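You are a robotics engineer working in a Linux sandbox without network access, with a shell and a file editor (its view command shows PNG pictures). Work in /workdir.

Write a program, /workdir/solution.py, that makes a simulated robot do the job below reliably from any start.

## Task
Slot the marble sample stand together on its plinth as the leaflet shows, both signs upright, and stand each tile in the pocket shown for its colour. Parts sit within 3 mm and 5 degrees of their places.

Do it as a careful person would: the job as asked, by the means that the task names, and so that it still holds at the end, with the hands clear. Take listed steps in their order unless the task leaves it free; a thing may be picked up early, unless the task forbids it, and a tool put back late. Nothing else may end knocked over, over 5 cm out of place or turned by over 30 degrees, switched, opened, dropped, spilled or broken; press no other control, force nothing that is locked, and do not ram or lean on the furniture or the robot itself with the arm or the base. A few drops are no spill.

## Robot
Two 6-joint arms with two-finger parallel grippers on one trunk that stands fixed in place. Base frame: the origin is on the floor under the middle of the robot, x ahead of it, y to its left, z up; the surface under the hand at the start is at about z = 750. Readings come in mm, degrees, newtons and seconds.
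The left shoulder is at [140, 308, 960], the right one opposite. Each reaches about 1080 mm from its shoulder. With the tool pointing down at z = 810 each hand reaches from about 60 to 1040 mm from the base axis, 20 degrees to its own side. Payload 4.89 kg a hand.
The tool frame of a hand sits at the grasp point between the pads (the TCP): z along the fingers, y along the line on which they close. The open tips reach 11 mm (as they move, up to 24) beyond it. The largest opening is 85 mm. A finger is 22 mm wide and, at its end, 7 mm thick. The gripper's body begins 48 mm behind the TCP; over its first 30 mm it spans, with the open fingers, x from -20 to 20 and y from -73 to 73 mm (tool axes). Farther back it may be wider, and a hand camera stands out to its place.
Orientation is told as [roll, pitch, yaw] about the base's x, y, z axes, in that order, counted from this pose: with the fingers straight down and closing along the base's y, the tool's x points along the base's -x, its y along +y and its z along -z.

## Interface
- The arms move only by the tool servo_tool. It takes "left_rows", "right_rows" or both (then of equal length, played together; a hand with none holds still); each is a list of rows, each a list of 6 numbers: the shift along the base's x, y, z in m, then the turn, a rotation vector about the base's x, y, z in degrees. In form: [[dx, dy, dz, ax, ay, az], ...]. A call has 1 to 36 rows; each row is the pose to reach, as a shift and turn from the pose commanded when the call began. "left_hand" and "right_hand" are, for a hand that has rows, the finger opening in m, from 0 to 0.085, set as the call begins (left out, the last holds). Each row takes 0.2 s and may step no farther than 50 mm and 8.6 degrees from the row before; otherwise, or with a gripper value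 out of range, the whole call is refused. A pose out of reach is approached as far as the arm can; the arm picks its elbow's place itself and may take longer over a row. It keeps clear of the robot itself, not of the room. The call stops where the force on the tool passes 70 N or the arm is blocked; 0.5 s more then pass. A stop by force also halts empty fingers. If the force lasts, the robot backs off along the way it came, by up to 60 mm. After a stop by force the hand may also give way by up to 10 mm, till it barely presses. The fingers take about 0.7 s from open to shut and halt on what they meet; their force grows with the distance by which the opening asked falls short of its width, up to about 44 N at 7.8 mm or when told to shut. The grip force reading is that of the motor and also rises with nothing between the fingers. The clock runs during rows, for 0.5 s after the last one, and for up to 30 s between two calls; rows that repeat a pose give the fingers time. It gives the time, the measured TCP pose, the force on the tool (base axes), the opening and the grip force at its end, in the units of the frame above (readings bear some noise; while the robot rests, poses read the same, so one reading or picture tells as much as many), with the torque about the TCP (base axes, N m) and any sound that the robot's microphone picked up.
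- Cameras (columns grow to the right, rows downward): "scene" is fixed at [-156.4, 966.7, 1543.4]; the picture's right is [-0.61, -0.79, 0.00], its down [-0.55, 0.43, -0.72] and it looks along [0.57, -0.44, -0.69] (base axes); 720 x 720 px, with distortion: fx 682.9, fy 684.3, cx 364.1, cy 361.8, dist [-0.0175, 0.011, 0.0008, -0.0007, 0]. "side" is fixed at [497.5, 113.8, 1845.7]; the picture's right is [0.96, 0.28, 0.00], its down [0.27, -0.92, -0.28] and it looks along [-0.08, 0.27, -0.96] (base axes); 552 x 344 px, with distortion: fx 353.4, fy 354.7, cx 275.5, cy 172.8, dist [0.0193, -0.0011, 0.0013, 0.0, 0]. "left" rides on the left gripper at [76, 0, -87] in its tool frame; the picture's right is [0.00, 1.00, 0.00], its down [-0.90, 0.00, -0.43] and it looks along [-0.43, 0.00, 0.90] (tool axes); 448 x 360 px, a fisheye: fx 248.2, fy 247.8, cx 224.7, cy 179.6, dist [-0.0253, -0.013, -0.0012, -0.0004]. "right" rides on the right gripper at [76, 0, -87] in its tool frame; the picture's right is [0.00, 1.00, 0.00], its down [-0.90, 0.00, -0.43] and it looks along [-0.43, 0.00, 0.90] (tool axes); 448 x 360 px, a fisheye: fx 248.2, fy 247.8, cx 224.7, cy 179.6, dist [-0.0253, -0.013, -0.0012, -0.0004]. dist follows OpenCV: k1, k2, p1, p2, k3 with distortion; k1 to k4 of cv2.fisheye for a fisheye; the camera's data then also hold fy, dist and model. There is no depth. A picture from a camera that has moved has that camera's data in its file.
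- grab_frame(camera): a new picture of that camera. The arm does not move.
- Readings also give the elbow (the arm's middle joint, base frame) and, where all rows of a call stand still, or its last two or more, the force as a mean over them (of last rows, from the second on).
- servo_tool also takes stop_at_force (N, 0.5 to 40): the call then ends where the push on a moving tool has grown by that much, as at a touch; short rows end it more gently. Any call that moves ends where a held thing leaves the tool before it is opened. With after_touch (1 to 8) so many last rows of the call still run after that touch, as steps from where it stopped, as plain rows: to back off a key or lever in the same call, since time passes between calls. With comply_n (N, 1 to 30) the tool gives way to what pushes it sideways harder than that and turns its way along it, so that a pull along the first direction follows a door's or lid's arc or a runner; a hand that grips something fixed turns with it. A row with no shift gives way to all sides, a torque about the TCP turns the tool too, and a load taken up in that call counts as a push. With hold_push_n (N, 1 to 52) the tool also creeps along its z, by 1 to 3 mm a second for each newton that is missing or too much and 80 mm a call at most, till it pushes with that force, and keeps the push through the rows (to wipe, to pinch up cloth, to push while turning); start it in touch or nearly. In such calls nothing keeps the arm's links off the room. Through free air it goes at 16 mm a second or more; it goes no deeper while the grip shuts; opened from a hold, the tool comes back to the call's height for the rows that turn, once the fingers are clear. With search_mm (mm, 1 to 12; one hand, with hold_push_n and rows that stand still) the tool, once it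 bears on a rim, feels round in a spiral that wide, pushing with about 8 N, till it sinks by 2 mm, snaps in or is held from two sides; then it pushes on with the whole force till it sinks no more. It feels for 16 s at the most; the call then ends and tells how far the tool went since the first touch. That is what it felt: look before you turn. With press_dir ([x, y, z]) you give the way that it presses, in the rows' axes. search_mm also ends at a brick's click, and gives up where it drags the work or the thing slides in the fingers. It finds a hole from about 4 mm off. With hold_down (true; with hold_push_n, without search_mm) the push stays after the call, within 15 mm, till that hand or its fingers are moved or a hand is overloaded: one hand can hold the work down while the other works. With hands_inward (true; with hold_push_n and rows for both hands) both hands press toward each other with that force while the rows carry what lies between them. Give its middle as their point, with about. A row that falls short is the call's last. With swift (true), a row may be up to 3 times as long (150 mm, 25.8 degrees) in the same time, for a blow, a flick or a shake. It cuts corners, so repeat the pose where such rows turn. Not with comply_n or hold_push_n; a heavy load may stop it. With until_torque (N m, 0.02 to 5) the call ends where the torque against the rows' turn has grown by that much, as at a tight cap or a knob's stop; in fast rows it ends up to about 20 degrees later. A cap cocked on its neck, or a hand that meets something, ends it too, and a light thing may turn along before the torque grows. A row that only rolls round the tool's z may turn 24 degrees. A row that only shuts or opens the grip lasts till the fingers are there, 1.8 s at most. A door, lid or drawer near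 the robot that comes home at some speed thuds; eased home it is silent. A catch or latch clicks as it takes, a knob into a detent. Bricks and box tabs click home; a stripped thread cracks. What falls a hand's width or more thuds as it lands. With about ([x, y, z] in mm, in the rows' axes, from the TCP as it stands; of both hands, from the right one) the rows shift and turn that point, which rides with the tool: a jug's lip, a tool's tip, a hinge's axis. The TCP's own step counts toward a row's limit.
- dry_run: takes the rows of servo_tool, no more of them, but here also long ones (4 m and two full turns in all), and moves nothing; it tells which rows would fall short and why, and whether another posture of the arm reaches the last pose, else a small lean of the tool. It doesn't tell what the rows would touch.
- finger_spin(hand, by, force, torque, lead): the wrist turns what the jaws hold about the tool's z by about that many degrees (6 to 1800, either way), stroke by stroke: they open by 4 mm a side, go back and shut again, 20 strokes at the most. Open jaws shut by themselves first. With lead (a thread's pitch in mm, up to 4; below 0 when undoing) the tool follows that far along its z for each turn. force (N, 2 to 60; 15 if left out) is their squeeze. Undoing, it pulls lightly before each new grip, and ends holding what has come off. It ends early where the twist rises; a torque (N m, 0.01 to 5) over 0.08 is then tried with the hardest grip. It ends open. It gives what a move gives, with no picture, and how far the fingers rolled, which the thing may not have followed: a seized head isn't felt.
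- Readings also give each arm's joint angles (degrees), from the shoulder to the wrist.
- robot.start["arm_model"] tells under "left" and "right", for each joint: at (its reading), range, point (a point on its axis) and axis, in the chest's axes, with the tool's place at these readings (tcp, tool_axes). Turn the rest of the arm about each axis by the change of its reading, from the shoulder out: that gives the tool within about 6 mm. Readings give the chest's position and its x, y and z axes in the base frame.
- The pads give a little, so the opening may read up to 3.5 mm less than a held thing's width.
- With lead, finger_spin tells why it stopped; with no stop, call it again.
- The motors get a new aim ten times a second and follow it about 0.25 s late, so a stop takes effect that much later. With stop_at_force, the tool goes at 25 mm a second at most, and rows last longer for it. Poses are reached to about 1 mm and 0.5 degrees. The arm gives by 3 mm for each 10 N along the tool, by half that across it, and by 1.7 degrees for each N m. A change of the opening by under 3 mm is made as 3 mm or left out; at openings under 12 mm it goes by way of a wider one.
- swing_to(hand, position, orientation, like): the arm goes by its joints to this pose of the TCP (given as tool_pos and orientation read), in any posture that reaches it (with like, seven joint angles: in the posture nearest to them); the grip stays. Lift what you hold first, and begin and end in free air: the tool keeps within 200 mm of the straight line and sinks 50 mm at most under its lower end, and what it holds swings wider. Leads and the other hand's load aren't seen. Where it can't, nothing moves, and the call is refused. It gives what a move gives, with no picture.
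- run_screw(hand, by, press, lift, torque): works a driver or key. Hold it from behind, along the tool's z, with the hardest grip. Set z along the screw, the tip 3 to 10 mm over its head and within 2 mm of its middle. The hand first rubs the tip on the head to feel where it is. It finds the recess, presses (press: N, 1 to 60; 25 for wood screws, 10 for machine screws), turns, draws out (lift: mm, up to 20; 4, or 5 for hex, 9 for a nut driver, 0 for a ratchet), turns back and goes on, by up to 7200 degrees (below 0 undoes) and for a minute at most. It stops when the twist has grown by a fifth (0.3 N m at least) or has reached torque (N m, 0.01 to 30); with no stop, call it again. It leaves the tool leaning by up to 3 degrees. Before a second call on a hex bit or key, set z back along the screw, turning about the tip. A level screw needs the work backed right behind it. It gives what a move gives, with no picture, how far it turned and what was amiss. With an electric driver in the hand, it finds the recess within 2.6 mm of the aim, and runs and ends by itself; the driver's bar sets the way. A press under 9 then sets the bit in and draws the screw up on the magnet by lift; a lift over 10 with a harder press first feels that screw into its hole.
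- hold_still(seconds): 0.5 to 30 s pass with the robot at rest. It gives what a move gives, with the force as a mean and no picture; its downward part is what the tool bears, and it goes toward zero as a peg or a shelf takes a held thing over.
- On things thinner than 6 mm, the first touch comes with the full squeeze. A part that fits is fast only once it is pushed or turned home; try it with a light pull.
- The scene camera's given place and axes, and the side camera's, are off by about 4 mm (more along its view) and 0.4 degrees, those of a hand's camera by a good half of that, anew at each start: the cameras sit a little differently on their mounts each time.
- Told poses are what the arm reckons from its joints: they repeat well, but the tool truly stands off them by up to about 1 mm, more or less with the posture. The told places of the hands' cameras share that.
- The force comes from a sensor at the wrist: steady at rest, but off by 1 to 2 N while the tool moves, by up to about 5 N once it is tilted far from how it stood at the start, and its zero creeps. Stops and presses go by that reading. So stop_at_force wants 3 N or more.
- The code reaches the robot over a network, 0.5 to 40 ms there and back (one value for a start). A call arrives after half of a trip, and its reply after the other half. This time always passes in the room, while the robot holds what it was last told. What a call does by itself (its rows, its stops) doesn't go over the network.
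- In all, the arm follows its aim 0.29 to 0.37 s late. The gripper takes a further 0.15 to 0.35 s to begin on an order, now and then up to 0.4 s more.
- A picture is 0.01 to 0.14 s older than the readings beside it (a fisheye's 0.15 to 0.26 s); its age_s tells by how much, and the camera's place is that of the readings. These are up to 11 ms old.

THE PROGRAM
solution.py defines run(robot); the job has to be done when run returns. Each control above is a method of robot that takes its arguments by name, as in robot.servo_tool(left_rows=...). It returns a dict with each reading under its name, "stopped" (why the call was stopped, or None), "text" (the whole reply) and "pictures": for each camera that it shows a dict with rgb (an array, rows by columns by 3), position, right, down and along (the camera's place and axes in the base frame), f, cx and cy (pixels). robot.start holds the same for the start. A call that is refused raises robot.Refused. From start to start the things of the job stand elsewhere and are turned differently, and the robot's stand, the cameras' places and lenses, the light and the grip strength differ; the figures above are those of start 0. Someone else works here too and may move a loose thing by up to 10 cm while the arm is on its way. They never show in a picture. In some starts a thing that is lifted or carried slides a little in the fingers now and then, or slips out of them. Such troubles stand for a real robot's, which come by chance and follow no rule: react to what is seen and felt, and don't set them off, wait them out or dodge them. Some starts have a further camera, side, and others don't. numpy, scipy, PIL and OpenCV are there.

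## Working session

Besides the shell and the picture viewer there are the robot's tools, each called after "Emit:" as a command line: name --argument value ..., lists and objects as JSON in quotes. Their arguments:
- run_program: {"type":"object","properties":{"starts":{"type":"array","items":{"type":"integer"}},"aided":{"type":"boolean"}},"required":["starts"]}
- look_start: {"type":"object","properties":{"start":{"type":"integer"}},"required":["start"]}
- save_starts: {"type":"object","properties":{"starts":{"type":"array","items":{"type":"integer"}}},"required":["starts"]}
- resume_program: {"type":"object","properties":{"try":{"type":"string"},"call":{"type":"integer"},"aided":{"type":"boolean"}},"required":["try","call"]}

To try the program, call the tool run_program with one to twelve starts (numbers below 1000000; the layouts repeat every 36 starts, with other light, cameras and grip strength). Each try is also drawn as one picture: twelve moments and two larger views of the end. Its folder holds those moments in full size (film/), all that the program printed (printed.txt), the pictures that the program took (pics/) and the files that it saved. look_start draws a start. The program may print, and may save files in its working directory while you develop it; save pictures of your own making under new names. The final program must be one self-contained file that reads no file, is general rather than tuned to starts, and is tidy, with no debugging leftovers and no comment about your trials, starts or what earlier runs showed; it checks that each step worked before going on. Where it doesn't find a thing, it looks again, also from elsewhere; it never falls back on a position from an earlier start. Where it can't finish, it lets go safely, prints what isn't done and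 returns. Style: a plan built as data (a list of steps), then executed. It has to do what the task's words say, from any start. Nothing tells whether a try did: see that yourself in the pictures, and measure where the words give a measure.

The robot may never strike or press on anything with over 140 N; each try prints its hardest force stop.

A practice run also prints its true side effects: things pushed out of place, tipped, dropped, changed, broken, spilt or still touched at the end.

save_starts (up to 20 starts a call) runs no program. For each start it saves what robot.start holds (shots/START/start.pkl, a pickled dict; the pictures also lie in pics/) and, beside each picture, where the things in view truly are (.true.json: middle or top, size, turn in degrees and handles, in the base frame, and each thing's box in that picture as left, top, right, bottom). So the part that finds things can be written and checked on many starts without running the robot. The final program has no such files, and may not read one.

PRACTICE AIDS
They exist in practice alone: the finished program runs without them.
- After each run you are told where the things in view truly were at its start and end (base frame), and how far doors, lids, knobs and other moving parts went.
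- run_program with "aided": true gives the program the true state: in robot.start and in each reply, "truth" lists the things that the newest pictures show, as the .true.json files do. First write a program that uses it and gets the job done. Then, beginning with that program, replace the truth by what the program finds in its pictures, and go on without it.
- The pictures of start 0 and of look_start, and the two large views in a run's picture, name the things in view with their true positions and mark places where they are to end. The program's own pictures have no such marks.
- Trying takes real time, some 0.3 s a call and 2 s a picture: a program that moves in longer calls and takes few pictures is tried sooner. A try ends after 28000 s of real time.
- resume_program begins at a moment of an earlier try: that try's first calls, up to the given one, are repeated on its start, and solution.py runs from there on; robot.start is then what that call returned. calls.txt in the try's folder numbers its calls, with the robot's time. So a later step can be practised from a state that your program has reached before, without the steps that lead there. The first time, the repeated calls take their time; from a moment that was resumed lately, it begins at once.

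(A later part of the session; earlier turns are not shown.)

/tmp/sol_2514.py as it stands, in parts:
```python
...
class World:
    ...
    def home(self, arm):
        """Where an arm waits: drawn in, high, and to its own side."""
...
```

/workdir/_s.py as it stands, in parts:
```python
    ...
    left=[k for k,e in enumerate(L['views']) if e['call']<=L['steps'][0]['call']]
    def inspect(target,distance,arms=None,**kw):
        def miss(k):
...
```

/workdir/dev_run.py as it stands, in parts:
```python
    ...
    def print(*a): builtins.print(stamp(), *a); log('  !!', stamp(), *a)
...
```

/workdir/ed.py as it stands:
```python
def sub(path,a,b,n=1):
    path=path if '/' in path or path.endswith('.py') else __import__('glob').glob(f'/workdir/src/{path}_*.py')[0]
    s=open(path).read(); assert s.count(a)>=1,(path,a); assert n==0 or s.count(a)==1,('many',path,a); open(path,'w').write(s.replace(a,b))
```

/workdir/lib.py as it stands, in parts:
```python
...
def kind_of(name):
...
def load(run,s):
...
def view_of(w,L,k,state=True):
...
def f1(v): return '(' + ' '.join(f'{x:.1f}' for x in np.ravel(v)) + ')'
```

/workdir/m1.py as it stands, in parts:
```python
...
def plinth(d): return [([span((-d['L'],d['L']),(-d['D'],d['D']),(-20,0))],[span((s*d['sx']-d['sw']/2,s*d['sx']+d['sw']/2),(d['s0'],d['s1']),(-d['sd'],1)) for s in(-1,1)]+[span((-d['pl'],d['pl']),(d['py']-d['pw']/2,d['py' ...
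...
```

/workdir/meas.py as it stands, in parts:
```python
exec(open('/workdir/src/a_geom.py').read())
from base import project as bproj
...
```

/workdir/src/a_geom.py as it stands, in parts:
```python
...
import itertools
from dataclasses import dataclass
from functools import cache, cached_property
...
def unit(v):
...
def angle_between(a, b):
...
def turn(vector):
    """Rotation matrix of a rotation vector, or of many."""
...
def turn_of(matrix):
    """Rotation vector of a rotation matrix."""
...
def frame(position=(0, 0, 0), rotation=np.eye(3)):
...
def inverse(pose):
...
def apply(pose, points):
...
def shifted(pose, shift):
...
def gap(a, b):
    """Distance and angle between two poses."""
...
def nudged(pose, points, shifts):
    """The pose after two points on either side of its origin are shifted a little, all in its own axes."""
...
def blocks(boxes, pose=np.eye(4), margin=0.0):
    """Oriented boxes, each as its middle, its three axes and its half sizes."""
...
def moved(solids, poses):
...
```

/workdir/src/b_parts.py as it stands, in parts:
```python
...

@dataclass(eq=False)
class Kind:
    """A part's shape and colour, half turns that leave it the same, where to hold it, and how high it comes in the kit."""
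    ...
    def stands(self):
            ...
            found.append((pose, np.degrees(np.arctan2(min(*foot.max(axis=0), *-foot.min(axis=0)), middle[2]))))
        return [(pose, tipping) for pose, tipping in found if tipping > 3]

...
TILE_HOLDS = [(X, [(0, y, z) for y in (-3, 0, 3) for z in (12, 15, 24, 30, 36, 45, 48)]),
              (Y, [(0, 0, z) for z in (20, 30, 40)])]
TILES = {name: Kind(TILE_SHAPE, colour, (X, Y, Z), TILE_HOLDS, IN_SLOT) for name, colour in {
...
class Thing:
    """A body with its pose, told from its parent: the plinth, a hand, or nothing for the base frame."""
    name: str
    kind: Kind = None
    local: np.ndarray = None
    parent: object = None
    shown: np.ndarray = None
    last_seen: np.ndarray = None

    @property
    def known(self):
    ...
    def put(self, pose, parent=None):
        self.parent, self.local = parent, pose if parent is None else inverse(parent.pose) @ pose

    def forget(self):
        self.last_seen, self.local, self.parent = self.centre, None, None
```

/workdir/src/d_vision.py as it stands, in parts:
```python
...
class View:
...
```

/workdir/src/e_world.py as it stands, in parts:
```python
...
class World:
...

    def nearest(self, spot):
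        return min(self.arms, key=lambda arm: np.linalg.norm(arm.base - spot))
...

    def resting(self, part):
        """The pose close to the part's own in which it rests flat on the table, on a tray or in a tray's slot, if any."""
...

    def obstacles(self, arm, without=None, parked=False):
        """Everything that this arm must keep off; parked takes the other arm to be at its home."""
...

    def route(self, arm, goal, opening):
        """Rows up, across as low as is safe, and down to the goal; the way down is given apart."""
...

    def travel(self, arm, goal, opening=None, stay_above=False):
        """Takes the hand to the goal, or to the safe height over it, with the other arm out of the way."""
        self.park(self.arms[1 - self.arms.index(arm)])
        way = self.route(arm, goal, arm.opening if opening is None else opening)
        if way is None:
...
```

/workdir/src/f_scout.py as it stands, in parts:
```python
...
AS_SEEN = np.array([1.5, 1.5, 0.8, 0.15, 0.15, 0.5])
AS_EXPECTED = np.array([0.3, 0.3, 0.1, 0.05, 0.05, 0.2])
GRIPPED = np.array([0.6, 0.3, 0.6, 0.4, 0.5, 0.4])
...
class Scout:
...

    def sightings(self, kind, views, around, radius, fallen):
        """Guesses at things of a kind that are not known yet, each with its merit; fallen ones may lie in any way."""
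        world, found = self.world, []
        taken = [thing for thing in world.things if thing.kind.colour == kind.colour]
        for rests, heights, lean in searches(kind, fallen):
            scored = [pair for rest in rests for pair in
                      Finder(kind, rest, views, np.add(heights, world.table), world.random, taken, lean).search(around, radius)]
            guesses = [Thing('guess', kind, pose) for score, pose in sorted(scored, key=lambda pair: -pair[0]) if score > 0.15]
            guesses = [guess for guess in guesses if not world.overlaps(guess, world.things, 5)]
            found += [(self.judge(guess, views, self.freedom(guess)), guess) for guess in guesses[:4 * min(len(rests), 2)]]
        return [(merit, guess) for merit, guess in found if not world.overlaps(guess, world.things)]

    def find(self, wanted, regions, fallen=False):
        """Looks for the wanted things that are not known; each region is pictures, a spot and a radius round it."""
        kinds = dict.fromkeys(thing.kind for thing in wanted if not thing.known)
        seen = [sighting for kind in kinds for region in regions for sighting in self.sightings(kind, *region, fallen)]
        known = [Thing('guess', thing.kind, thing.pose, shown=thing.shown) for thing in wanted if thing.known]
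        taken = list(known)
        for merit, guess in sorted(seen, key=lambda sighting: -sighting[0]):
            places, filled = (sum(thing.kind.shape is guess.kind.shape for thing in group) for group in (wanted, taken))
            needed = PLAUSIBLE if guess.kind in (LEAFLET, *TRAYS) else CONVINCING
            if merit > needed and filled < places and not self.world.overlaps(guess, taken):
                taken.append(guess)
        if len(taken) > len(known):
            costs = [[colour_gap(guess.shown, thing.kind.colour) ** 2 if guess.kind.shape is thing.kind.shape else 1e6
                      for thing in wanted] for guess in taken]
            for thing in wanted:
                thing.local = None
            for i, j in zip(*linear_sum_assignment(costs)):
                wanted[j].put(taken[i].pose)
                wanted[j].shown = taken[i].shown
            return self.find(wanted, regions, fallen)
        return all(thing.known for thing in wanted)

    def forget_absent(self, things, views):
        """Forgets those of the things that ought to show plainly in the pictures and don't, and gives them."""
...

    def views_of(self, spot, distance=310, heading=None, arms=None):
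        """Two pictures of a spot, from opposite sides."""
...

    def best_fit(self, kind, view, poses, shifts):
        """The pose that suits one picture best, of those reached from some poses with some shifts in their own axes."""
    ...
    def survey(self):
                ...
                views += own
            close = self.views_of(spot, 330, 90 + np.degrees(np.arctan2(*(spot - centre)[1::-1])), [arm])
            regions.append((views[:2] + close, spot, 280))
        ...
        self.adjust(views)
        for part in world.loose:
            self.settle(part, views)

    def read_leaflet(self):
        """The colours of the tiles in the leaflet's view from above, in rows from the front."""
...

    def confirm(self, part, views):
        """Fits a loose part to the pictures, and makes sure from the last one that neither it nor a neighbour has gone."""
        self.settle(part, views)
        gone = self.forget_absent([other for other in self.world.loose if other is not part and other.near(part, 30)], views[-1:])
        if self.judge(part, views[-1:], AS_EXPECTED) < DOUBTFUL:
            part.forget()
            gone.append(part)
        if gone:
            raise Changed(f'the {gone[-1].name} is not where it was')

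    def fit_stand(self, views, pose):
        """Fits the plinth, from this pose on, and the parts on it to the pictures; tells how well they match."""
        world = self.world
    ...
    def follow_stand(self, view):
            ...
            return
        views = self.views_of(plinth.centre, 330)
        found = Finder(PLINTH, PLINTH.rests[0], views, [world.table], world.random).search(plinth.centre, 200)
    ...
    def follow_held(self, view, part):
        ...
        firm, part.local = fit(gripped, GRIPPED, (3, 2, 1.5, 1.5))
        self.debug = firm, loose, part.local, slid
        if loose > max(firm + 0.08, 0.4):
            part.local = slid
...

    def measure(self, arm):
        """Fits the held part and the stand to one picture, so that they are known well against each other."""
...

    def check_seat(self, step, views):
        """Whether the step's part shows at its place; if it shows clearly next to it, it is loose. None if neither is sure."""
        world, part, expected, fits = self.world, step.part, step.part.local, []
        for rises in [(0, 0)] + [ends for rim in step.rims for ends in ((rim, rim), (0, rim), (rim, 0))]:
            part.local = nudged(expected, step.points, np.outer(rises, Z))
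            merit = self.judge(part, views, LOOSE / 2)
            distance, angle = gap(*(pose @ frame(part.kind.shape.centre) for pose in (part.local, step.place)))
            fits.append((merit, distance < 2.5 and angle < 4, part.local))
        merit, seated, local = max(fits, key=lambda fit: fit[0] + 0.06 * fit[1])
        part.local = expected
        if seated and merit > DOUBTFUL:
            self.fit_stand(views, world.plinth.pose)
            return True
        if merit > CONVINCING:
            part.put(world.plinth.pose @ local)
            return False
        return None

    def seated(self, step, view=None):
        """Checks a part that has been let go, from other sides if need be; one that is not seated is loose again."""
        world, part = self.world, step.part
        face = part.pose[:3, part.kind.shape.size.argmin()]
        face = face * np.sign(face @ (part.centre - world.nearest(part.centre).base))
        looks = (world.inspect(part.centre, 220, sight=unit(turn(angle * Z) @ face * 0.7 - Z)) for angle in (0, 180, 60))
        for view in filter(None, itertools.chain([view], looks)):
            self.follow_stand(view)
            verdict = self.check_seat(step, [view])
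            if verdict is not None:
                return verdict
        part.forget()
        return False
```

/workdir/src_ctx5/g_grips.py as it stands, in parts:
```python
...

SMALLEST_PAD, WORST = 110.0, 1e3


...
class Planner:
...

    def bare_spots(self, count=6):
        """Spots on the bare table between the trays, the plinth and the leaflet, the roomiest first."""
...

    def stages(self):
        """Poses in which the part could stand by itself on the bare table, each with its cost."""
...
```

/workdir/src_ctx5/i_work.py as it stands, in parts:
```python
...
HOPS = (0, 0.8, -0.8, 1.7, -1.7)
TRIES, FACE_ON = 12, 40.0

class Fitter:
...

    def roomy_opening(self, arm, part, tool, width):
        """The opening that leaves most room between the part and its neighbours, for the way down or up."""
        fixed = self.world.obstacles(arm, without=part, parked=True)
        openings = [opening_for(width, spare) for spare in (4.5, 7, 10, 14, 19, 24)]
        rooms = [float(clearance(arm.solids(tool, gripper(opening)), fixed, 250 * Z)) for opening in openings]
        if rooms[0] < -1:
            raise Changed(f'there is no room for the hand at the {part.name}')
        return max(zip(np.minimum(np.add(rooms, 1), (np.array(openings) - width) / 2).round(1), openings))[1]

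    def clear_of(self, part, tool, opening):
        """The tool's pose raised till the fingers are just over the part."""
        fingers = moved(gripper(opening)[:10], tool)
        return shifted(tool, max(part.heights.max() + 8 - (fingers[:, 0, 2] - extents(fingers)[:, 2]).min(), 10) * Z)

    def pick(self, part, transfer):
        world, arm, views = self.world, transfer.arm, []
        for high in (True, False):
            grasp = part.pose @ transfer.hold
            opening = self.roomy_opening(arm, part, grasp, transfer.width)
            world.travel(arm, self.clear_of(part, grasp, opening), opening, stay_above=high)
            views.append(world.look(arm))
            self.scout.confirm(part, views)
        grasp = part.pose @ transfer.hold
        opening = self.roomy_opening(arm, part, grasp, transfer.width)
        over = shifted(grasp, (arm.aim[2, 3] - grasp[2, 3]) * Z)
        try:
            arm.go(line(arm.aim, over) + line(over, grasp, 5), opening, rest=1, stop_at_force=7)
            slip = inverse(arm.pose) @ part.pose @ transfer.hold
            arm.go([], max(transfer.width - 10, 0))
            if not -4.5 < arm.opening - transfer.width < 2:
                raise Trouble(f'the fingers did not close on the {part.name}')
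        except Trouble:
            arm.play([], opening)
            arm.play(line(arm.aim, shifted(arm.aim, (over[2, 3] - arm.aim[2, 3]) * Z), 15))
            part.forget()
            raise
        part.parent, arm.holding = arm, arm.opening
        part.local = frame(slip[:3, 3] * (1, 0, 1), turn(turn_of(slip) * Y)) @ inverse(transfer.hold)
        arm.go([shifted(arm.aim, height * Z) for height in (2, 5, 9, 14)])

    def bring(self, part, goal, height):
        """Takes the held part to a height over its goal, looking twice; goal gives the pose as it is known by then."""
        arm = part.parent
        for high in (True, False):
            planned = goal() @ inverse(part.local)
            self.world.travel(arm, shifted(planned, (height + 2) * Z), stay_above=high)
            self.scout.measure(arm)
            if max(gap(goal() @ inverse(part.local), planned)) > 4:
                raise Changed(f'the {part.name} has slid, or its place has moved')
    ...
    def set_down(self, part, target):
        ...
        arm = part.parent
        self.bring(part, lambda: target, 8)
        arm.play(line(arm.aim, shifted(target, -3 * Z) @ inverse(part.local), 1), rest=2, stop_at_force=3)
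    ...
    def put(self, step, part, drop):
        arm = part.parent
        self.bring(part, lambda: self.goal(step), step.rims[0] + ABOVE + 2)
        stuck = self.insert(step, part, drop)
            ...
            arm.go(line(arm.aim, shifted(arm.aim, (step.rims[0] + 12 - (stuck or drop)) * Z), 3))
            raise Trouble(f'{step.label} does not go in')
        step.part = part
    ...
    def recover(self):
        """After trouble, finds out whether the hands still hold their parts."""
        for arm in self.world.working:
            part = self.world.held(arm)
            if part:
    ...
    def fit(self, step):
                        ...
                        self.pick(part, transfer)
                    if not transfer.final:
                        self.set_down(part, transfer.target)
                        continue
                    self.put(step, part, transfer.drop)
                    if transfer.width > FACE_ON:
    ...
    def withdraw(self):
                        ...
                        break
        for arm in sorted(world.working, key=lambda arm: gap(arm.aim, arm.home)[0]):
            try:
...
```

```bash
cd /workdir; python - <<'E'
from ed import sub
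s=open('src/f_scout.py').read()
a=s.index('    def sightings('); b=s.index('    def forget_absent')
s=s[:a]+'''    def sightings(self, kind, views, around, radius, fallen):
        """Guesses at things of a kind that are not known yet, each with its merit; fallen ones may lie in any way."""
        world, found = self.world, []
        taken = [thing for thing in world.things if thing.kind.colour == kind.colour]
        for rests, heights, lean in searches(kind, fallen):
            scored = [pair for rest in rests for pair in
                      Finder(kind, rest, views, np.add(heights, world.table), world.random, taken, lean).search(around, radius)]
            guesses = [Thing('guess', kind, pose) for score, pose in sorted(scored, key=lambda pair: -pair[0]) if score > 0.15]
            guesses = [guess for guess in guesses if not world.overlaps(guess, world.things, 8)]
            found += [(self.judge(guess, views, self.freedom(guess)), guess) for guess in guesses[:4 * min(len(rests), 2)]]
        return [(merit, guess) for merit, guess in found
                if not world.overlaps(guess, world.things, 6) and (not fallen or world.bears(guess))]

    def find(self, wanted, regions, fallen=False):
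        """Looks for the wanted things that are not known; each region is pictures, a spot and a radius round it."""
        kinds = dict.fromkeys(thing.kind for thing in wanted if not thing.known)
        seen = [sighting for kind in kinds for region in regions for sighting in self.sightings(kind, *region, fallen)]
        known = {thing: copy.copy(thing) for thing in wanted if thing.known}
        taken = list(known.values())
        for merit, guess in sorted(seen, key=lambda sighting: -sighting[0]):
            places, filled = (sum(thing.kind.shape is guess.kind.shape for thing in group) for group in (wanted, taken))
            needed = PLAUSIBLE if guess.kind in (LEAFLET, *TRAYS) else CONVINCING
            if merit > needed and filled < places and not self.world.overlaps(guess, taken, 6 if fallen else 2.5):
                taken.append(guess)
        if len(taken) > len(known):
            costs = [[colour_gap(guess.shown, thing.kind.colour) ** 2 - (known.get(thing) is guess)
                      if guess.kind.shape is thing.kind.shape else 1e6 for thing in wanted] for guess in taken]
            for thing in wanted:
                thing.local = None
            for i, j in zip(*linear_sum_assignment(costs)):
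                wanted[j].local, wanted[j].shown = taken[i].pose, taken[i].shown
            return self.find(wanted, regions, fallen)
        return all(thing.known for thing in wanted)

'''+s[b:]
a=s.index('    def views_of('); b=s.index('    def best_fit')
s=s[:a]+'''    def views_of(self, spot, heading, distance=320, slant=0.3, arms=None):
        """Two pictures of a spot, from opposite sides."""
        aside = slant * turn(heading * Z) @ X
        views = [self.world.inspect(spot, distance, arms, sight=unit(sign * aside - Z)) for sign in (-1, 1)]
        return [view for view in views if view]

    def seek(self, around):
        """Looks for lost parts at a spot, then round it, then all over the work; a closer look must bear out each find."""
        world = self.world
        around = np.array([*around[:2], world.table + 20])
        spots = [around, around, *ring(around, 170, 5), *(thing.centre for thing in (*world.trays, world.plinth) if thing.known)]
        for spot in (spot for spot in spots if np.linalg.norm(spot - world.plinth.centre) < WORK_RADIUS):
            heading = world.random.uniform(0, 180)
            views = self.views_of(spot, heading)
            self.forget_absent(world.loose + [tray for tray in world.trays if tray.known], views)
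            lost = [part for part in world.unfitted if not part.known]
            self.find(world.trays, [(views, spot, 250)])
            self.find(world.unfitted, [(views, spot, 250)], fallen=True)
            for part in (part for part in lost if part.known):
                close = self.views_of(part.centre, heading + 90, 240, 0.5)
                self.settle(part, views + close)
                if self.judge(part, close, AS_SEEN) < PLAUSIBLE:
                    part.local = None
            if world.surveyed:
                return

'''+s[b:]
s=s.replace("self.views_of(spot, 330, 90 + np.degrees(np.arctan2(*(spot - centre)[1::-1])), [arm])","self.views_of(spot, 90 + np.degrees(np.arctan2(*(spot - centre)[1::-1])), arms=[arm])")
s=s.replace("self.views_of(plinth.centre, 330)","self.views_of(plinth.centre, world.random.uniform(0, 180))")
open('src/f_scout.py','w').write(s)
sub('src/e_world.py','''    def resting(self, part):''','''    def bears(self, part):
        """Whether there is something right under the part for it to rest on."""
        solids = np.vstack([self.slab(self.table)] + [thing.solids for thing in self.things if thing is not part])
        return clearance(part.solids, solids, -(8 if all(tray.known for tray in self.trays) else 20) * Z) < 0

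    def resting(self, part):''')
sub('_s.py','inspect(target,distance,arms=None,**kw)','inspect(target,distance,arms=None,**kw)')
E
(python _k.py 14 1 2 30 11 > /tmp/h1.txt 2>&1 &  N=2 python _k.py 14 7 3 > /tmp/h2.txt 2>&1; wait); cat /tmp/h1.txt /tmp/h2.txt | grep -v "^3 .*header 0.[56].*tilt 0/0" | tail -40
```

```text
1 69 3s []  purple 0.70 err(-0.5 0.3 2.3) tilt 9/11 z[754.0, 821.0]/756,825
1 72 3s []  purple 0.74 err(-0.4 -0.4 1.1) tilt 9/9 z[754.0, 821.0]/755,823
1 76 3s []  purple 0.76 err(0.0 0.6 1.7) tilt 9/9 z[754.0, 822.0]/756,824
1 80 3s []  purple 0.68 err(1.6 0.2 0.9) tilt 9/7 z[754.0, 822.0]/756,822
1 87 2s []  purple 0.79 err(-0.3 0.5 -0.0) tilt 90/90 z[750.0, 804.0]/750,804
1 107 2s []  blue t 0.79 err(0.1 -0.4 0.0) tilt 90/90 z[762.0, 774.0]/762,774
1 119 3s []  green  0.72 err(-0.3 0.7 0.0) tilt 0/0 z[754.0, 814.0]/754,814
1 123 3s []  green  0.71 err(-0.7 0.2 0.0) tilt 0/0 z[754.0, 814.0]/754,814
2 55 4s []  rail 0.84 err(-0.5 -0.8 -0.1) tilt 90/90 z[750.0, 772.0]/750,772
30 90 3s []  red ti 0.78 err(0.4 0.9 -0.0) tilt 90/90 z[750.0, 762.0]/750,762
11 72 2s []  orange 0.68 err(-0.0 0.1 0.0) tilt 90/90 z[750.0, 762.0]/750,762
7 30 3s []  rail 0.83 err(-0.4 0.4 0.5) tilt 0/0 z[762.0, 787.0]/762,787
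7 75 3s []  purple 0.65 err(0.7 -0.3 0.0) tilt 90/90 z[750.0, 762.0]/750,762
7 89 3s []  red ti 0.78 err(0.4 0.1 -0.8) tilt 79/80 z[750.0, 784.0]/749,783
7 91 3s []  red ti 0.72 err(0.5 -0.7 0.2) tilt 79/79 z[750.0, 784.0]/750,784
3 48 3s []  header MISSING [([600.0, 108.0, 779.0], 0), ([600.0, 108.0, 779.0], 0)]
3 57 3s []  header 0.58 err(-12.7 16.0 4.7) tilt 0/150 z[754.0, 804.0]/759,808
3 66 3s []  header 0.68 err(-16.7 8.0 5.5) tilt 0/40 z[754.0, 804.0]/761,808
3 75 3s []  header 0.60 err(-16.4 -1.1 2.6) tilt 0/37 z[754.0, 804.0]/759,804
3 84 3s []  header 0.67 err(-23.4 -10.6 -6.5) tilt 0/39 z[754.0, 804.0]/750,795
3 93 3s []  header MISSING [([600.0, 108.0, 779.0], 0), ([600.0, 108.0, 779.0], 0)]
3 102 3s []  header 0.56 err(-14.2 -0.5 3.3) tilt 0/33 z[754.0, 804.0]/756,808
3 112 3s []  header MISSING [([600.0, 108.0, 779.0], 0), ([600.0, 108.0, 779.0], 0)]
3 121 3s []  header MISSING [([600.0, 108.0, 779.0], 0), ([600.0, 108.0, 779.0], 0)]
3 135 3s []  orange 0.67 err(0.2 -0.1 0.0) tilt 0/0 z[754.0, 814.0]/754,814
3 138 2s []  orange 0.70 err(-0.0 0.1 0.0) tilt 0/0 z[754.0, 814.0]/754,814
3 197 2s []  white  0.80 err(0.0 0.3 0.0) tilt 6/6 z[786.0, 851.0]/786,852
3 199 2s []  white  0.64 err(277.2 61.4 73.9) tilt 6/90 z[786.0, 851.0]/873,913
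3 246 2s []  white  0.68 err(261.4 25.1 -21.0) tilt 6/98 z[786.0, 851.0]/767,829
3 248 3s []  white  0.64 err(274.2 -25.1 37.8) tilt 6/78 z[786.0, 851.0]/825,889
```

```bash
cd /workdir; python - <<'E'
from ed import sub
sub('src/e_world.py','''for thing in self.things if thing is not part])
        return clearance(part.solids, solids, -(8''','''for thing in self.things if thing not in (part, self.leaflet)])
        return clearance(part.solids, solids, -(8''')
E
cat > _cf.py <<'E'
# _cf.py RUN START... : replay of the confirms
from lib import *
import re,collections
run=int(sys.argv[1]); R=[]
for s in map(int,sys.argv[2:]):
    w,L=load(run,s); sc=Scout(w); V=L['views']; lab=None; views=[]
    for ln in open(f'runs/{run:03d}_start{s}/notes.txt'):
        if ln.startswith('['): lab=ln; views=[]
        m=re.search(r' v(\d+)\] confirm',ln)
        if not m: continue
        k=int(m.group(1)); first=not views; views.append(view_of(w,L,k,first))
        if first:
            key=next(x for x in ('plate','header','side','rail',*TILES) if ' '+x+' ' in lab)
            c=[p for p in w.loose if key in p.name]; p=min(c,key=lambda p:np.linalg.norm((p.centre-V[k]['pose'][:3,3])[:2]))
        if not p.known: continue
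        sc.settle(p,views); near=sc.surroundings(p); sup,ln_=refine(views[-1:],near,{p:AS_EXPECTED},(3,2,1.5,1.5))[p]; mer=sc.judge(p,views[-1:],AS_EXPECTED)
        c=[t for t in V[k]['truth'] or [] if kind_of(t['name']) is p.kind]; e=np.zeros(3); tl=0
        if c:
            t=min(c,key=lambda t:np.linalg.norm(p.centre-t['centre'])); e=(p.centre-t['centre'])@p.pose[:3,:3]; tl=(p.heights.min()-t['foot_top_z'][0],p.heights.max()-t['foot_top_z'][1])
            if np.linalg.norm(e)>30: e=np.zeros(3); tl=0
        R.append((key if key not in TILES else 'tile',first,mer,*e))
        if mer<0.45 or (not first and max(np.abs(e).max(),np.abs(tl).max())>1.8): print(s,k,key,f'merit {mer:.2f} sup {sup:.2f} len {ln_:.0f}',f1(e),f1(tl),flush=True)
for key in ('plate','header','side','rail','tile'):
    r=np.array([x[2:] for x in R if x[0]==key and not x[1]]); print(key,len(r),f'merit {r[:,0].min():.2f}/{np.median(r[:,0]):.2f} rms',np.sqrt((r[:,1:]**2).mean(0)))
E
(python _cf.py 14 11 30 2 0 1 5 > /tmp/h1.txt 2>&1 &  python _cf.py 14 7 9 26 3 14 19 > /tmp/h2.txt 2>&1; wait); cat /tmp/h1.txt /tmp/h2.txt | sed 's/-0\.0/0/g; s/\b0\.0\b/0/g' | tail -60
```

```text
11 52 header merit 0.70 sup 0.83 len 555 (-4.7 -1.0 0) (0 0)
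11 71 orange merit 0.19 sup 0.24 len 239 (0 0 0) (0)
30 136 pink merit 0.79 sup 0.88 len 294 (-0.5 -1.2 2.5) (2.2 2.7)
0 40 rail merit 0.29 sup 0.32 len 486 (-4.1 5.3 -0.6) (1.7 9.2)
0 90 green merit 0.71 sup 0.85 len 314 (0 1.9 0) (0 0)
0 96 white merit 0.66 sup 0.75 len 320 (-0.3 2.3 0.1) (0.1 0.1)
0 102 yellow merit 0.64 sup 0.79 len 312 (-0.8 1.9 0.1) (0.1 0.1)
1 71 purple merit 0.29 sup 0.36 len 238 (4.5 -0.2 4.0) (8.0 1.0)
1 74 purple merit 0.40 sup 0.46 len 237 (2.3 1.6 -4.0) (0 -7.0)
1 75 purple merit 0.45 sup 0.51 len 289 (1.8 3.0 -4.0) (0 -7.0)
1 79 purple merit 0.55 sup 0.63 len 298 (2.6 3.4 -4.0) (0 -8.0)
1 83 purple merit 0.48 sup 0.61 len 168 (-1.1 -0.6 -2.1) (8.1 -5.9)
1 86 purple merit 0.33 sup 0.39 len 212 (1.8 -1.2 3.0) (0 6.0)
plate 6 merit 0.53/0.71 rms [0. 0. 0.]
header 6 merit 0.67/0.72 rms [1.97 0.81 0.01]
side 13 merit 0.65/0.71 rms [0.48 0.79 0.09]
rail 29 merit 0.29/0.78 rms [0.89 1.09 0.58]
tile 63 merit 0.45/0.69 rms [0.64 0.91 0.83]
7 51 header merit 0.73 sup 0.88 len 479 (1.9 0.5 0) (0 0)
3 63 header merit 0.21 sup 0.53 len 507 (-1.9 -7.1 8.0) (8.0 8.0)
3 90 header merit 0.21 sup 0.55 len 492 (22.1 -4.8 8.0) (8.0 8.0)
3 133 orange merit 0.45 sup 0.74 len 250 (-0.2 0.7 0) (0 0)
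3 134 orange merit 0.41 sup 0.70 len 288 (0 0.6 0) (0 0)
3 137 orange merit 0.33 sup 0.55 len 291 (-1.4 1.1 0) (0 0)
3 182 yellow merit 0.45 sup 0.66 len 190 (-1.3 0.9 0) (0 0)
3 196 white merit 0.12 sup 0.15 len 207 (-2.7 1.2 9.8) (12.6 8.0)
3 245 white merit 0.07 sup 0.08 len 346 (0 0 0) (0)
14 16 side merit 0.64 sup 0.73 len 367 (0.6 -2.3 0) (0 0)
plate 6 merit 0.66/0.70 rms [0. 0. 0.]
header 7 merit 0.54/0.69 rms [0.81 0.64 0.  ]
side 12 merit 0.56/0.70 rms [0.53 0.91 0.07]
rail 19 merit 0.77/0.79 rms [0.3 0.6 0.5]
tile 53 merit 0.41/0.72 rms [0.48 0.53 0.09]
```

```bash
cd /workdir
python - <<'E'
from ed import sub
s=open('src/f_scout.py').read()
a=s.index('    def confirm('); b=s.index('    def fit_stand')
s=s[:a]+'''    def confirm(self, part, views):
        """Fits a loose part to new pictures too, and makes sure from the last one that neither it nor a neighbour has gone."""
        self.settle(part, part.pictures + views)
        self.judge(part, views, AS_SETTLED)
        gone = self.forget_absent([other for other in self.world.loose if other is not part and other.near(part, 30)], views[-1:])
        if refine(views[-1:], self.surroundings(part), {part: AS_EXPECTED}, (2, 1.5, 1.5))[part][0] < PLAUSIBLE:
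            part.forget()
            gone.append(part)
        if gone:
            raise Changed(f'the {gone[-1].name} is not where it was')

'''+s[b:]
a=s.index('    def check_seat(')
s=s[:a]+'''    def check_seat(self, step, views):
        """Whether the step's part shows at its place rather than caught on a rim; None if neither is sure."""
        world, part, expected, fits = self.world, step.part, step.part.local, []
        for rises in [(0, 0)] + [ends for rim in step.rims for ends in ((rim, rim), (0, rim), (rim, 0))]:
            part.local = nudged(expected, step.points, np.outer(rises, Z))
            merit = self.judge(part, views, LOOSE / 2)
            distance, angle = gap(*(pose @ frame(part.kind.shape.centre) for pose in (part.local, step.place)))
            fits.append((merit, distance < 2.5 and angle < 4))
        merit, seated = max(fits, key=lambda fit: fit[0] + 0.06 * fit[1])
        part.local = expected
        if seated and merit > DOUBTFUL:
            self.fit_stand(views, world.plinth.pose)
            return True
        return False if merit > CONVINCING else None

    def seated(self, step, view=None):
        """Checks a part that has been let go, from other sides if need be; one that is not seated has to be found again."""
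        world, part, verdicts = self.world, step.part, []
        face = part.pose[:3, part.kind.shape.size.argmin()]
        face = face * np.sign(face @ (part.centre - world.nearest(part.centre).base))
        looks = (world.inspect(part.centre, 220, sight=unit(turn(angle * Z) @ face * 0.7 - Z)) for angle in (0, 180, 60))
        for view in filter(None, itertools.chain([view], looks)):
            self.follow_stand(view)
            verdicts.append(self.check_seat(step, [view]))
            if verdicts[-1] or verdicts.count(False) == 2:
                break
        if not any(verdicts):
            part.forget()
        return any(verdicts)
'''
s=s.replace('''AS_EXPECTED = ''','''AS_SETTLED = np.array([1, 1, 0.1, 0.05, 0.05, 0.5])
AS_EXPECTED = ''')
s=s.replace('''                close = self.views_of(part.centre, heading + 90, 240, 0.5)
                self.settle(part, views + close)
''','''                close = self.views_of(part.centre, heading + 90, 240, 0.5)
                part.pictures = views + close
                self.settle(part, part.pictures)
''')
s=s.replace('''        for part in world.loose:
            self.settle(part, views)
''','''        for part in world.loose:
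            part.pictures = [view for view in views if view.framed(view.project(part.centre))]
            self.settle(part, part.pictures)
''')
open('src/f_scout.py','w').write(s)
sub('src/b_parts.py','''    last_seen: np.ndarray = None
''','''    last_seen: np.ndarray = None
    pictures: list = field(default_factory=list)
''')
sub('src/b_parts.py','''    """A body with its pose, told from its parent: the plinth, a hand, or nothing for the base frame."""
''','''    """A body with its pose, told from its parent: the plinth, a hand, or nothing for the base frame.

    shown is the colour in which it was last seen, and pictures show it where it lies now.
    """
''')
sub('src/b_parts.py','''        self.parent, self.local = parent, pose if parent is None else inverse(parent.pose) @ pose
''','''        self.parent, self.local, self.pictures = parent, pose if parent is None else inverse(parent.pose) @ pose, []
''')
sub('src/a_geom.py','from dataclasses import dataclass','from dataclasses import dataclass, field')
sub('_cf.py',"""        sc.settle(p,views); near=""","""        if first:
            moved_=any(e['state']['things'][4+w.parts.index(p)][1] is not None or e['state']['things'][4+w.parts.index(p)][0] is None for e in V[len(S):k]); old=[] if moved_ else [v for v in S if v.framed(v.project(p.centre))]
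        sc.settle(p,old+views); sc.judge(p,views,AS_SETTLED); near=""")
sub('_cf.py',"lab=None; views=[]\n","lab=None; views=[]; S=[view_of(w,L,k,False) for k,e in enumerate(V) if e['call']<=L['steps'][0]['call']]\n")
sub('_cf.py',"if mer<0.45 or","if sup<0.6 or")
E
(python _cf.py 14 11 30 2 0 1 5 > /tmp/h1.txt 2>&1 &  python _cf.py 14 7 9 26 3 14 19 > /tmp/h2.txt 2>&1; wait); cat /tmp/h1.txt /tmp/h2.txt | sed 's/-0\.0/0/g; s/\b0\.0\b/0/g' | grep -v "^1 .* purple" | tail -60
```

```text
11 57 orange merit 0.46 sup 0.54 len 191 (-0.3 0.5 0) (0 0)
11 71 orange merit 0.19 sup 0.24 len 238 (0 0 0) (0)
11 79 orange merit 0.52 sup 0.59 len 296 (0 0 0) (0)
30 136 pink merit 0.79 sup 0.87 len 292 (-0.5 -1.2 2.5) (2.2 2.8)
0 60 orange merit 0.49 sup 0.59 len 321 (0.3 1.7 0.1) (0.1 0.1)
0 90 green merit 0.71 sup 0.86 len 317 (0 1.9 0.2) (0.2 0.2)
0 96 white merit 0.68 sup 0.76 len 320 (-0.3 2.2 0.2) (0.2 0.2)
1 148 pink merit 0.48 sup 0.53 len 245 (0 0.1 0) (0 0)
5 103 pink merit 0.47 sup 0.53 len 249 (0 -0.1 0) (0 0)
plate 6 merit 0.56/0.70 rms [0. 0. 0.]
header 6 merit 0.68/0.72 rms [0.44 0.93 0.07]
side 13 merit 0.65/0.70 rms [0.47 0.76 0.15]
rail 29 merit 0.73/0.79 rms [0.5  0.46 0.54]
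tile 63 merit 0.45/0.69 rms [0.71 0.9  0.84]
3 63 header merit 0.21 sup 0.52 len 507 (-1.9 -7.1 8.0) (8.0 8.0)
3 90 header merit 0.21 sup 0.55 len 492 (22.1 -4.8 8.0) (8.0 8.0)
3 137 orange merit 0.33 sup 0.56 len 291 (-1.4 1.1 0) (0 0)
3 196 white merit 0.13 sup 0.15 len 205 (-2.8 1.2 9.8) (12.6 8.0)
3 245 white merit 0.07 sup 0.08 len 355 (0 0 0) (0)
plate 6 merit 0.65/0.72 rms [0. 0. 0.]
header 7 merit 0.54/0.70 rms [0.49 0.63 0.04]
side 12 merit 0.58/0.70 rms [0.5  0.69 0.17]
rail 19 merit 0.75/0.79 rms [0.29 0.61 0.44]
tile 53 merit 0.42/0.73 rms [0.47 0.5  0.16]
```

```bash
cd /workdir; python - <<'E'
from ed import sub
sub('src/f_scout.py',"(2, 1.5, 1.5))[part][0] < PLAUSIBLE:","(2, 1.5, 1.5))[part][0] < DOUBTFUL:")
sub('src/b_parts.py','''    shown is the colour in which it was last seen, and pictures show it where it lies now.
''','''    shown is the colour in which it was last seen; pictures show it where it lies now; doubt counts against its grip.
''')
sub('src/b_parts.py','''    pictures: list = field(default_factory=list)
''','''    pictures: list = field(default_factory=list)
    doubt: float = 0.0
''')
sub('src/b_parts.py','''        self.parent, self.local, self.pictures = parent, pose if parent is None else inverse(parent.pose) @ pose, []
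''','''        self.parent, self.local = parent, pose if parent is None else inverse(parent.pose) @ pose
        self.pictures, self.doubt = [], 0.0
''')
sub('src/b_parts.py','''        self.last_seen, self.local, self.parent = self.centre, None, None
''','''        self.last_seen = self.centre
        self.put(None)
''')
sub('src/b_parts.py','if tipping > 3]','if tipping > 4]')
sub('src/b_parts.py','''              (Y, [(0, 0, z) for z in (20, 30, 40)])]''','''              (Y, [(0, 0, z) for z in (15, 30, 45)] + [(x, 0, 30) for x in (-12, 12)]),
              (Z, [(x, y, 30) for x in (-12, 0, 12) for y in (-3, 3)])]''')
s=open('src/g_grips.py').read()
a=s.index('@dataclass\nclass Transfer'); b=s.index('    def bare_spots')
s=s[:a]+'''def stand_off(tools, hand, top):
    """The shifts that take the fingers just over a height, as straight up as the plane of the pads allows."""
    fingers, up = moved(hand[:10], tools), unit(Z - tools[..., 2, 1, None] * tools[..., :3, 1])
    rise = np.maximum(top + 8 - (fingers[..., 0, 2] - extents(fingers)[..., 2]).min(axis=-1), 10)
    return up * (rise / np.maximum(up[..., 2], 0.1))[..., None]


def room_down(arm, tools, hand, top, fixed, limit=10.0):
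    """The least room that the arm has on its way down to these tool poses at a part whose top is so high."""
    shifts = stand_off(tools, hand, top)
    return np.minimum(clearance(arm.solids(tools, hand), fixed, shifts, limit),
                      clearance(arm.solids(shifted(tools, shifts), hand), fixed, 200 * Z, limit))


@dataclass
class Transfer:
    """One pick and put, with the tool's pose in the part's frame as the hold.

    The target is the part's goal, to be let go so far above it; or a stage; or where the other hand's transfer takes over.
    """
    arm: Arm
    hold: np.ndarray
    width: float
    target: np.ndarray
    cost: float
    final: bool = False
    drop: float = 0.0
    onward: object = None


class Planner:
    """Finds how to take one part to a goal: at once, or with a change of grip on the way."""

    def __init__(self, world, part):
        self.world, self.part, self.grips = world, part, copy.copy(grips_of(part.kind))
        self.held = np.zeros(len(self.grips.costs), bool)
        if part.parent:
            self.grips.add(inverse(part.local), round(part.parent.holding))
            self.held = np.append(self.held, True)
        self.fixed = {arm: world.obstacles(arm, without=part, parked=True) for arm in world.arms}

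    def strain(self, arm, tools):
        """What reach and tilt cost at these tool poses."""
        tilt = angle_between(tools[..., :3, 2], -Z)
        slack = np.minimum(arm.slack(tools), arm.slack(shifted(tools, 40 * Z)) + 1)
        return np.where((slack > 2) & (tilt < 100), (tilt / 42) ** 2 + np.maximum(12 - slack, 0) / 6, WORST)

    def rate(self, arm, pose, so_far):
        """Adds to each grip's cost what it takes to come down to the part at that pose, and to go up again."""
        tools, top = pose @ self.grips.tools, apply(pose, self.part.kind.shape.corners)[:, 2].max()
        costs = so_far + self.strain(arm, tools) + np.where(np.abs(tools[:, 2, 1]) < 0.8, 5 * tools[:, 2, 1] ** 2, WORST)
        for width in set(self.grips.widths):
            chosen = (self.grips.widths == width) & (costs < WORST)
            if chosen.any():
                room = room_down(arm, tools[chosen], hand_solids(width), top, self.fixed[arm], 5)
                costs[chosen] += np.where(room + self.held[chosen] > 0, 1.5 * (1 - room / 5) ** 2, WORST)
        return costs

    def finishes(self, arm, goal, drops, so_far):
        """For each grip its least cost with the put at the goal, and the target and drop that give it."""
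        ways = [(goal @ symmetry, drop) for symmetry in self.part.kind.symmetries for drop in drops]
        costs, back = [], self.world.plinth.pose[:3, 1]
        for target, drop in ways:
            cameras = (target @ self.grips.tools @ CAMERA_MOUNT)[:, :3, 3]
            behind = np.clip((cameras - goal[:3, 3]) @ back / 60, 0, 1)
            turning = gap(target, self.part.pose)[1] / 180 if self.part.parent else 0
            costs.append(self.rate(arm, shifted(target, drop * Z), so_far + 3 * behind + drop / 5 + turning))
        return np.min(costs, axis=0), [ways[k] for k in np.argmin(costs, axis=0)]

    def transfer(self, arm, costs, target):
        best = costs.argmin()
        return Transfer(arm, self.grips.tools[best], self.grips.widths[best], target, costs[best])

'''+s[b:]
a=s.index('    def stages(')
s=s[:a]+'''    def stages(self, picks, puts):
        """Poses in which the part could stand by itself on the bare table, each with its cost; the most hopeful first."""
        world, grips, spots, found = self.world, self.grips, list(self.bare_spots()), []
        others = np.vstack([thing.solids for thing in world.things if thing is not self.part])
        for rest, tipping in self.part.kind.stands if spots else []:
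            poses = np.array([frame(spot, turn(yaw * Z)) @ rest for spot in spots for yaw in range(0, 360, 15)])
            room = clearance(moved(blocks([self.part.kind.shape.bounds]), poses), others, 200 * Z, limit=40)
            blocked = np.abs((rest @ grips.tools)[:, 2, 1]) > 0.5
            for width in set(grips.widths):
                hands = moved(hand_solids(width), rest @ grips.tools[grips.widths == width])
                blocked[grips.widths == width] |= (hands[..., 0, 2] - extents(hands)[..., 2]).min(axis=1) < -0.5

            def hope(ends):
                return np.min([(self.strain(arm, poses[:, None] @ grips.tools[few]) + costs[few] + WORST * blocked[few]).min(axis=1)
                               for arm, costs in ends.items() for few in [np.argsort(costs + WORST * blocked)[:120]]], axis=0)

            costs = (8 / tipping) ** 2 + 2 * (1 - room / 40)
            hopes = costs + hope(picks) + np.minimum(hope(puts), WORST / 2) + world.random.random(len(poses))
            found += [(hopes[k], poses[k], costs[k]) for k in np.flatnonzero((room > 12) & (hopes < WORST))]
        return [(pose, cost) for _, pose, cost in sorted(found, key=lambda stage: stage[0])]

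    def by_stage(self, picks, puts):
        """Transfers to a stage from which a second one can finish; failing that, from which the search can start afresh."""
        options = []
        for pose, cost in self.stages(picks, puts)[:50]:
            first = min((self.transfer(arm, self.rate(arm, pose, costs), pose) for arm, costs in picks.items()),
                        key=lambda transfer: transfer.cost)
            if first.cost < WORST:
                second = min(self.rate(arm, pose, costs).min() for arm, costs in puts.items())
                first.cost += cost + min(second, WORST / 2 + 20 * self.world.random.random())
                options.append(first)
                if sum(option.cost < WORST / 2 for option in options) >= 8:
                    break
        return options

    def shared(self, hold, width):
        """Which grips the other hand can take, and this one can leave, while this one holds the part so."""
        tools, free = self.grips.tools, np.zeros(len(self.held), bool)
        giver = moved(np.vstack([gripper(width), gripper(opening_for(width, 10))]), hold)
        for own in set(self.grips.widths):
            chosen = self.grips.widths == own
            takers = moved(np.vstack([gripper(own), gripper(opening_for(own, HAND_OVER_SPARE))[:10]]), tools[chosen])
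            free[chosen] = np.minimum(clearance(takers, giver, -BACK_OFF * tools[chosen, :3, 2], 5),
                                      clearance(takers, giver, BACK_OFF * hold[:3, 2], 5)) > 4
        return free & (angle_between(tools[:, :3, 2], hold[:3, 2]) > 70)

    def meeting(self, first, second):
        """A pose of the part, in the air over the work, at which both arms can hold it; or None."""
        world, shape = self.world, self.part.kind.shape
        spots = [(*thing.centre[:2], world.table + height) for thing in (world.plinth, *world.trays) if thing.known
                 for height in (180, 240, 300)]
        poses = frame(np.array(spots)[:, None], Rotation.random(3000, random_state=0).as_matrix()).reshape(-1, 4, 4)
        poses = poses @ frame(-shape.centre)
        costs = sum(self.strain(half.arm, poses @ half.hold) for half in (first, second)) + (poses[:, 2, 3] - world.table) / 200
        for pose in poses[np.argsort(costs)[:min(60, np.count_nonzero(costs < WORST))]]:
            load = blocks(shape.boxes, pose)
            ways = [np.array([pose @ half.hold, pose @ half.hold @ frame(-BACK_OFF * Z)]) for half in (first, second)]
            arms = [half.arm.solids(way, gripper(opening_for(half.width, HAND_OVER_SPARE))) for half, way in zip((first, second), ways)]
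            rooms = [clearance(load, self.fixed[first.arm], 200 * Z, 30) - 20, clearance(arms[0][0, -4:], arms[1][0], limit=30) - 20]
            for k, half in enumerate((first, second)):
                rooms += [half.arm.slack(ways[k]).min() - 3, clearance(arms[k], world.scenery(self.part), 200 * Z, 30).min() - 20,
                          clearance(arms[k][1], np.vstack([arms[1 - k][0], load]), 200 * Z, 30) - 15]
            if min(rooms) > 0:
                return pose
        return None

    def by_other_hand(self, picks, puts):
        """Transfers to the other hand, with a grip in which that can set the part on a stage from which it can be fitted."""
        for giver, costs in picks.items():
            for k in np.argsort(costs)[:min(12, np.count_nonzero(costs < WORST)):3]:
                first = Transfer(giver, self.grips.tools[k], self.grips.widths[k], None, costs[k])
                takes = np.where(self.shared(first.hold, first.width) & ~self.held, self.grips.costs, WORST)
                onward = self.by_stage({self.world.other(giver): takes}, puts)
                for second in sorted(onward, key=lambda transfer: transfer.cost)[:3]:
                    first.target = self.meeting(first, second)
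                    if first.target is not None and second.cost < WORST / 2:
                        first.onward, first.cost = second, first.cost + second.cost + 10
                        return [first]
        return []

    def plan(self, goal, drops=(0,)):
        """The next transfer on the way to the goal, or None."""
        part, working, options = self.part, self.world.working, []
        picks = ({part.parent: np.where(self.held, 0, WORST)} if part.parent else
                 {arm: self.rate(arm, part.pose, self.grips.costs) for arm in working})
        picks = {arm: costs for arm, costs in picks.items() if costs.min() < WORST}
        for arm in (arm for arm in picks if arm in working):
            costs, ways = self.finishes(arm, goal, drops, picks[arm] + part.doubt)
            target, drop = ways[costs.argmin()]
            options.append(replace(self.transfer(arm, costs, target), final=True, drop=drop))
        for enough, search in ((14, self.by_stage), (WORST / 2, self.by_other_hand)):
            if picks and all(option.cost > enough for option in options):
                options += search(picks, {arm: self.finishes(arm, goal, drops, self.grips.costs)[0] for arm in working})
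        options = [option for option in options if option.cost < WORST]
        return min(options, key=lambda option: option.cost + 6 * (not option.final), default=None)
'''
s=s.replace('SMALLEST_PAD, WORST = 110.0, 1e3','SMALLEST_PAD, WORST = 110.0, 1e3\nBACK_OFF, HAND_OVER_SPARE = 90.0, 16.0')
open('src/g_grips.py','w').write(s)
sub('src/a_geom.py','dataclass, field','dataclass, field, replace')
sub('src/e_world.py','''    def nearest(self, spot):''','''    def other(self, arm):
        return self.arms[1 - self.arms.index(arm)]

    def nearest(self, spot):''')
s=open('src/e_world.py').read()
a=s.index('    def obstacles('); b=s.index('    def route(')
s=s[:a]+'''    def scenery(self, *without):
        """The table and the things on it, with room for those that are not found yet."""
        floor = self.table + (0 if all(tray.known for tray in self.trays) else TRAY_TOP)
        return np.vstack([self.slab(floor if self.leaflet.known else self.table + 260)]
                         + [thing.solids for thing in self.things if thing not in without])

    def obstacles(self, arm, without=None, parked=False):
        """Everything that this arm must keep off; parked takes the other arm to be at its home."""
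        other = self.other(arm)
        return np.vstack([self.scenery(without, self.held(arm)),
                          other.solids(other.home if parked else other.pose, gripper(FULL_OPENING, 4))])

'''+s[b:]
s=s.replace('''    def travel(self, arm, goal, opening=None, stay_above=False):
        """Takes the hand to the goal, or to the safe height over it, with the other arm out of the way."""
        self.park(self.arms[1 - self.arms.index(arm)])
''','''    def travel(self, arm, goal, opening=None, stay_above=False, alone=True):
        """Takes the hand to the goal, or to the safe height over it; if it works alone, the other arm makes way."""
        if alone:
            self.park(self.other(arm))
''')
open('src/e_world.py','w').write(s)

s=open('src/i_work.py').read()
a=s.index('    def roomy_opening('); b=s.index('    def bring(')
s=s[:a]+'''    def roomy_opening(self, arm, part, tool, width):
        """The opening that leaves most room between the part and its neighbours, for the way down or up."""
        fixed = self.world.obstacles(arm, without=part, parked=True)
        openings = [opening_for(width, spare) for spare in (4.5, 7, 10, 14, 19, 24)]
        rooms = np.minimum.accumulate([room_down(arm, tool, gripper(opening), part.heights.max(), fixed) for opening in openings])
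        if rooms[0] < -1:
            raise Changed(f'there is no room for the hand at the {part.name}')
        return max(zip(np.minimum(rooms + 1, (np.array(openings) - width) / 2).round(1), openings))[1]

    def clear_of(self, part, tool, opening):
        """The tool's pose raised till the fingers are just over the part."""
        return shifted(tool, stand_off(tool, gripper(opening), part.heights.max()))

    def seize(self, part, transfer, rows, opening):
        """Takes the open hand along the rows, feeling for obstacles, and shuts it on the part; goes back if that fails."""
        arm, start = transfer.arm, transfer.arm.aim
        try:
            arm.go(rows, opening, rest=1, stop_at_force=7)
            miss = inverse(arm.pose) @ part.pose @ transfer.hold
            arm.go([], max(transfer.width - 10, 0))
            if not -4.5 < arm.opening - transfer.width < 2:
                raise Trouble(f'the fingers did not close on the {part.name}')
        except Trouble:
            arm.play([], opening)
            arm.play(line(arm.aim, start, 15))
            raise
        part.put(arm.pose @ frame(miss[:3, 3] * (1, 0, 1), turn(turn_of(miss) * Y)) @ inverse(transfer.hold), arm)
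        arm.holding = arm.opening

    def pick(self, part, transfer):
        """Looks at the part twice on the way down, grips it and eases it up."""
        world, arm, views = self.world, transfer.arm, []
        for high in (True, False, None):
            grasp = part.pose @ transfer.hold
            opening = self.roomy_opening(arm, part, grasp, transfer.width)
            over = self.clear_of(part, grasp, opening)
            if high is not None:
                world.travel(arm, over, opening, stay_above=high)
                views.append(world.look(arm))
                self.scout.confirm(part, views)
        try:
            self.seize(part, transfer, line(arm.aim, over) + line(over, grasp, 5), opening)
        except Trouble:
            part.forget()
            raise
        arm.go([shifted(arm.aim, height * Z) for height in (2, 5, 9, 14)])

    def hand_over(self, part, transfer):
        """Holds the part out, lets the other hand take it, and draws back."""
        world, giver, taker = self.world, part.parent, transfer.onward.arm
        world.travel(giver, transfer.target @ inverse(part.local))
        self.scout.follow_held(world.look(giver), part)
        grasp, opening = part.pose @ transfer.onward.hold, opening_for(transfer.onward.width, HAND_OVER_SPARE)
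        world.travel(taker, grasp @ frame(-BACK_OFF * Z), opening, alone=False)
        self.seize(part, transfer.onward, line(taker.aim, grasp, 5), opening)
        part.doubt = WORST / 4
        giver.go([], opening_for(giver.holding, 10))
        giver.go(line(giver.aim, giver.aim @ frame(-BACK_OFF * Z), 15))

'''+s[b:]
s=s.replace('''    def bring(self, part, goal, height):
        """Takes the held part to a height over its goal, looking twice; goal gives the pose as it is known by then."""
        arm = part.parent
        for high in (True, False):
            planned = goal() @ inverse(part.local)
            self.world.travel(arm, shifted(planned, (height + 2) * Z), stay_above=high)
            self.scout.measure(arm)
''','''    def bring(self, part, goal, height, to_stand):
        """Takes the held part to a height over its goal, looking twice; goal gives the pose as it is known by then."""
        arm = part.parent
        for high in (True, False):
            planned = goal() @ inverse(part.local)
            self.world.travel(arm, shifted(planned, (height + 2) * Z), stay_above=high)
            view = self.world.look(arm)
            self.scout.follow_held(view, part)
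            if to_stand:
                self.scout.follow_stand(view)
''').replace("self.bring(part, lambda: target, 8)","self.bring(part, lambda: target, 8, to_stand=False)").replace("step.rims[0] + ABOVE + 2)","step.rims[0] + ABOVE + 2, to_stand=True)")
s=s.replace('''            raise Trouble(f'{step.label} does not go in')''','''            part.doubt += 10
            raise Trouble(f'{step.label} does not go in')''')
s=s.replace('''                    if not transfer.final:
                        self.set_down(part, transfer.target)
                        continue
''','''                    if transfer.onward:
                        self.hand_over(part, transfer)
                        continue
                    if not transfer.final:
                        self.set_down(part, transfer.target)
                        continue
''').replace("TRIES, FACE_ON = 12, 40.0","TRIES, FACE_ON = 18, 40.0").replace('''        for arm in self.world.working:
            part = self.world.held(arm)''','''        for arm in self.world.arms:
            part = self.world.held(arm)''').replace("for arm in sorted(world.working, key=lambda arm: gap(arm.aim, arm.home)[0]):","for arm in sorted(world.arms, key=lambda arm: gap(arm.aim, arm.home)[0]):")
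open('src/i_work.py','w').write(s)
s=open('src/f_scout.py').read()
a=s.index('    def measure('); b=s.index('    def check_seat(')
s=s[:a]+s[b:]
s=s.replace("        self.debug = firm, loose, part.local, slid\n","")
open('src/f_scout.py','w').write(s)
E
cat _m.py
```

```text
# runs the executor on a kinematic mock, with vision switched off
from mock import *
exec(open('dev_log.py').read()); exec(open('dev_run.py').read())
s=int(sys.argv[1]); w,L=load(9,s); rb=Mock(s); instrument(rb); w.robot=rb
for a in w.arms: a.robot=rb; rb.arms[a.name].pose=a.pose; a.aim=a.pose
S=Scout(w); V=[view_of(w,L,k,False) for k in range(len(L['views']))][:10]
for a in w.arms: a.pose=a.aim
F=room(s); S.find(w.trays,[(V,apply(F,(k*295,-70,0)),100) for k in (-1,1)])
w.plinth.local[2,3]=750
for p in w.loose: S.settle(p,V)
World.look=lambda s,a:V[0]
for n in ('confirm','measure','follow_held','follow_stand','fit_stand'): setattr(Scout,n,lambda *a:None)
Scout.check_seat=lambda *a:True
f=Fitter(w,S); old=rb.servo_tool
def sv(**k):
    r=old(**k); h='left' if 'left_rows' in k else 'right'
    if h+'_hand' in k and not any(k[h+'_rows'][0]) and len(k[h+'_rows'])==1 and 1000*k[h+'_hand']<f.w: r[h+'_grip_width']=rb.rep[h+'_grip_width']=f.w
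    r['time']=rb.t; rb.now=rb.t; return r
rb.servo_tool=sv
def ch(self,r,step): f.w=r[1].width; print(step.label,describe(r[1],r[0],w),round(rb.t),rb.calls)
spy(Fitter,'choose',ch)
plan=make_plan(COLOURS)
for st in plan: f.fit(st)
print(f.review(plan)); f.withdraw(); print(rb.t)
```

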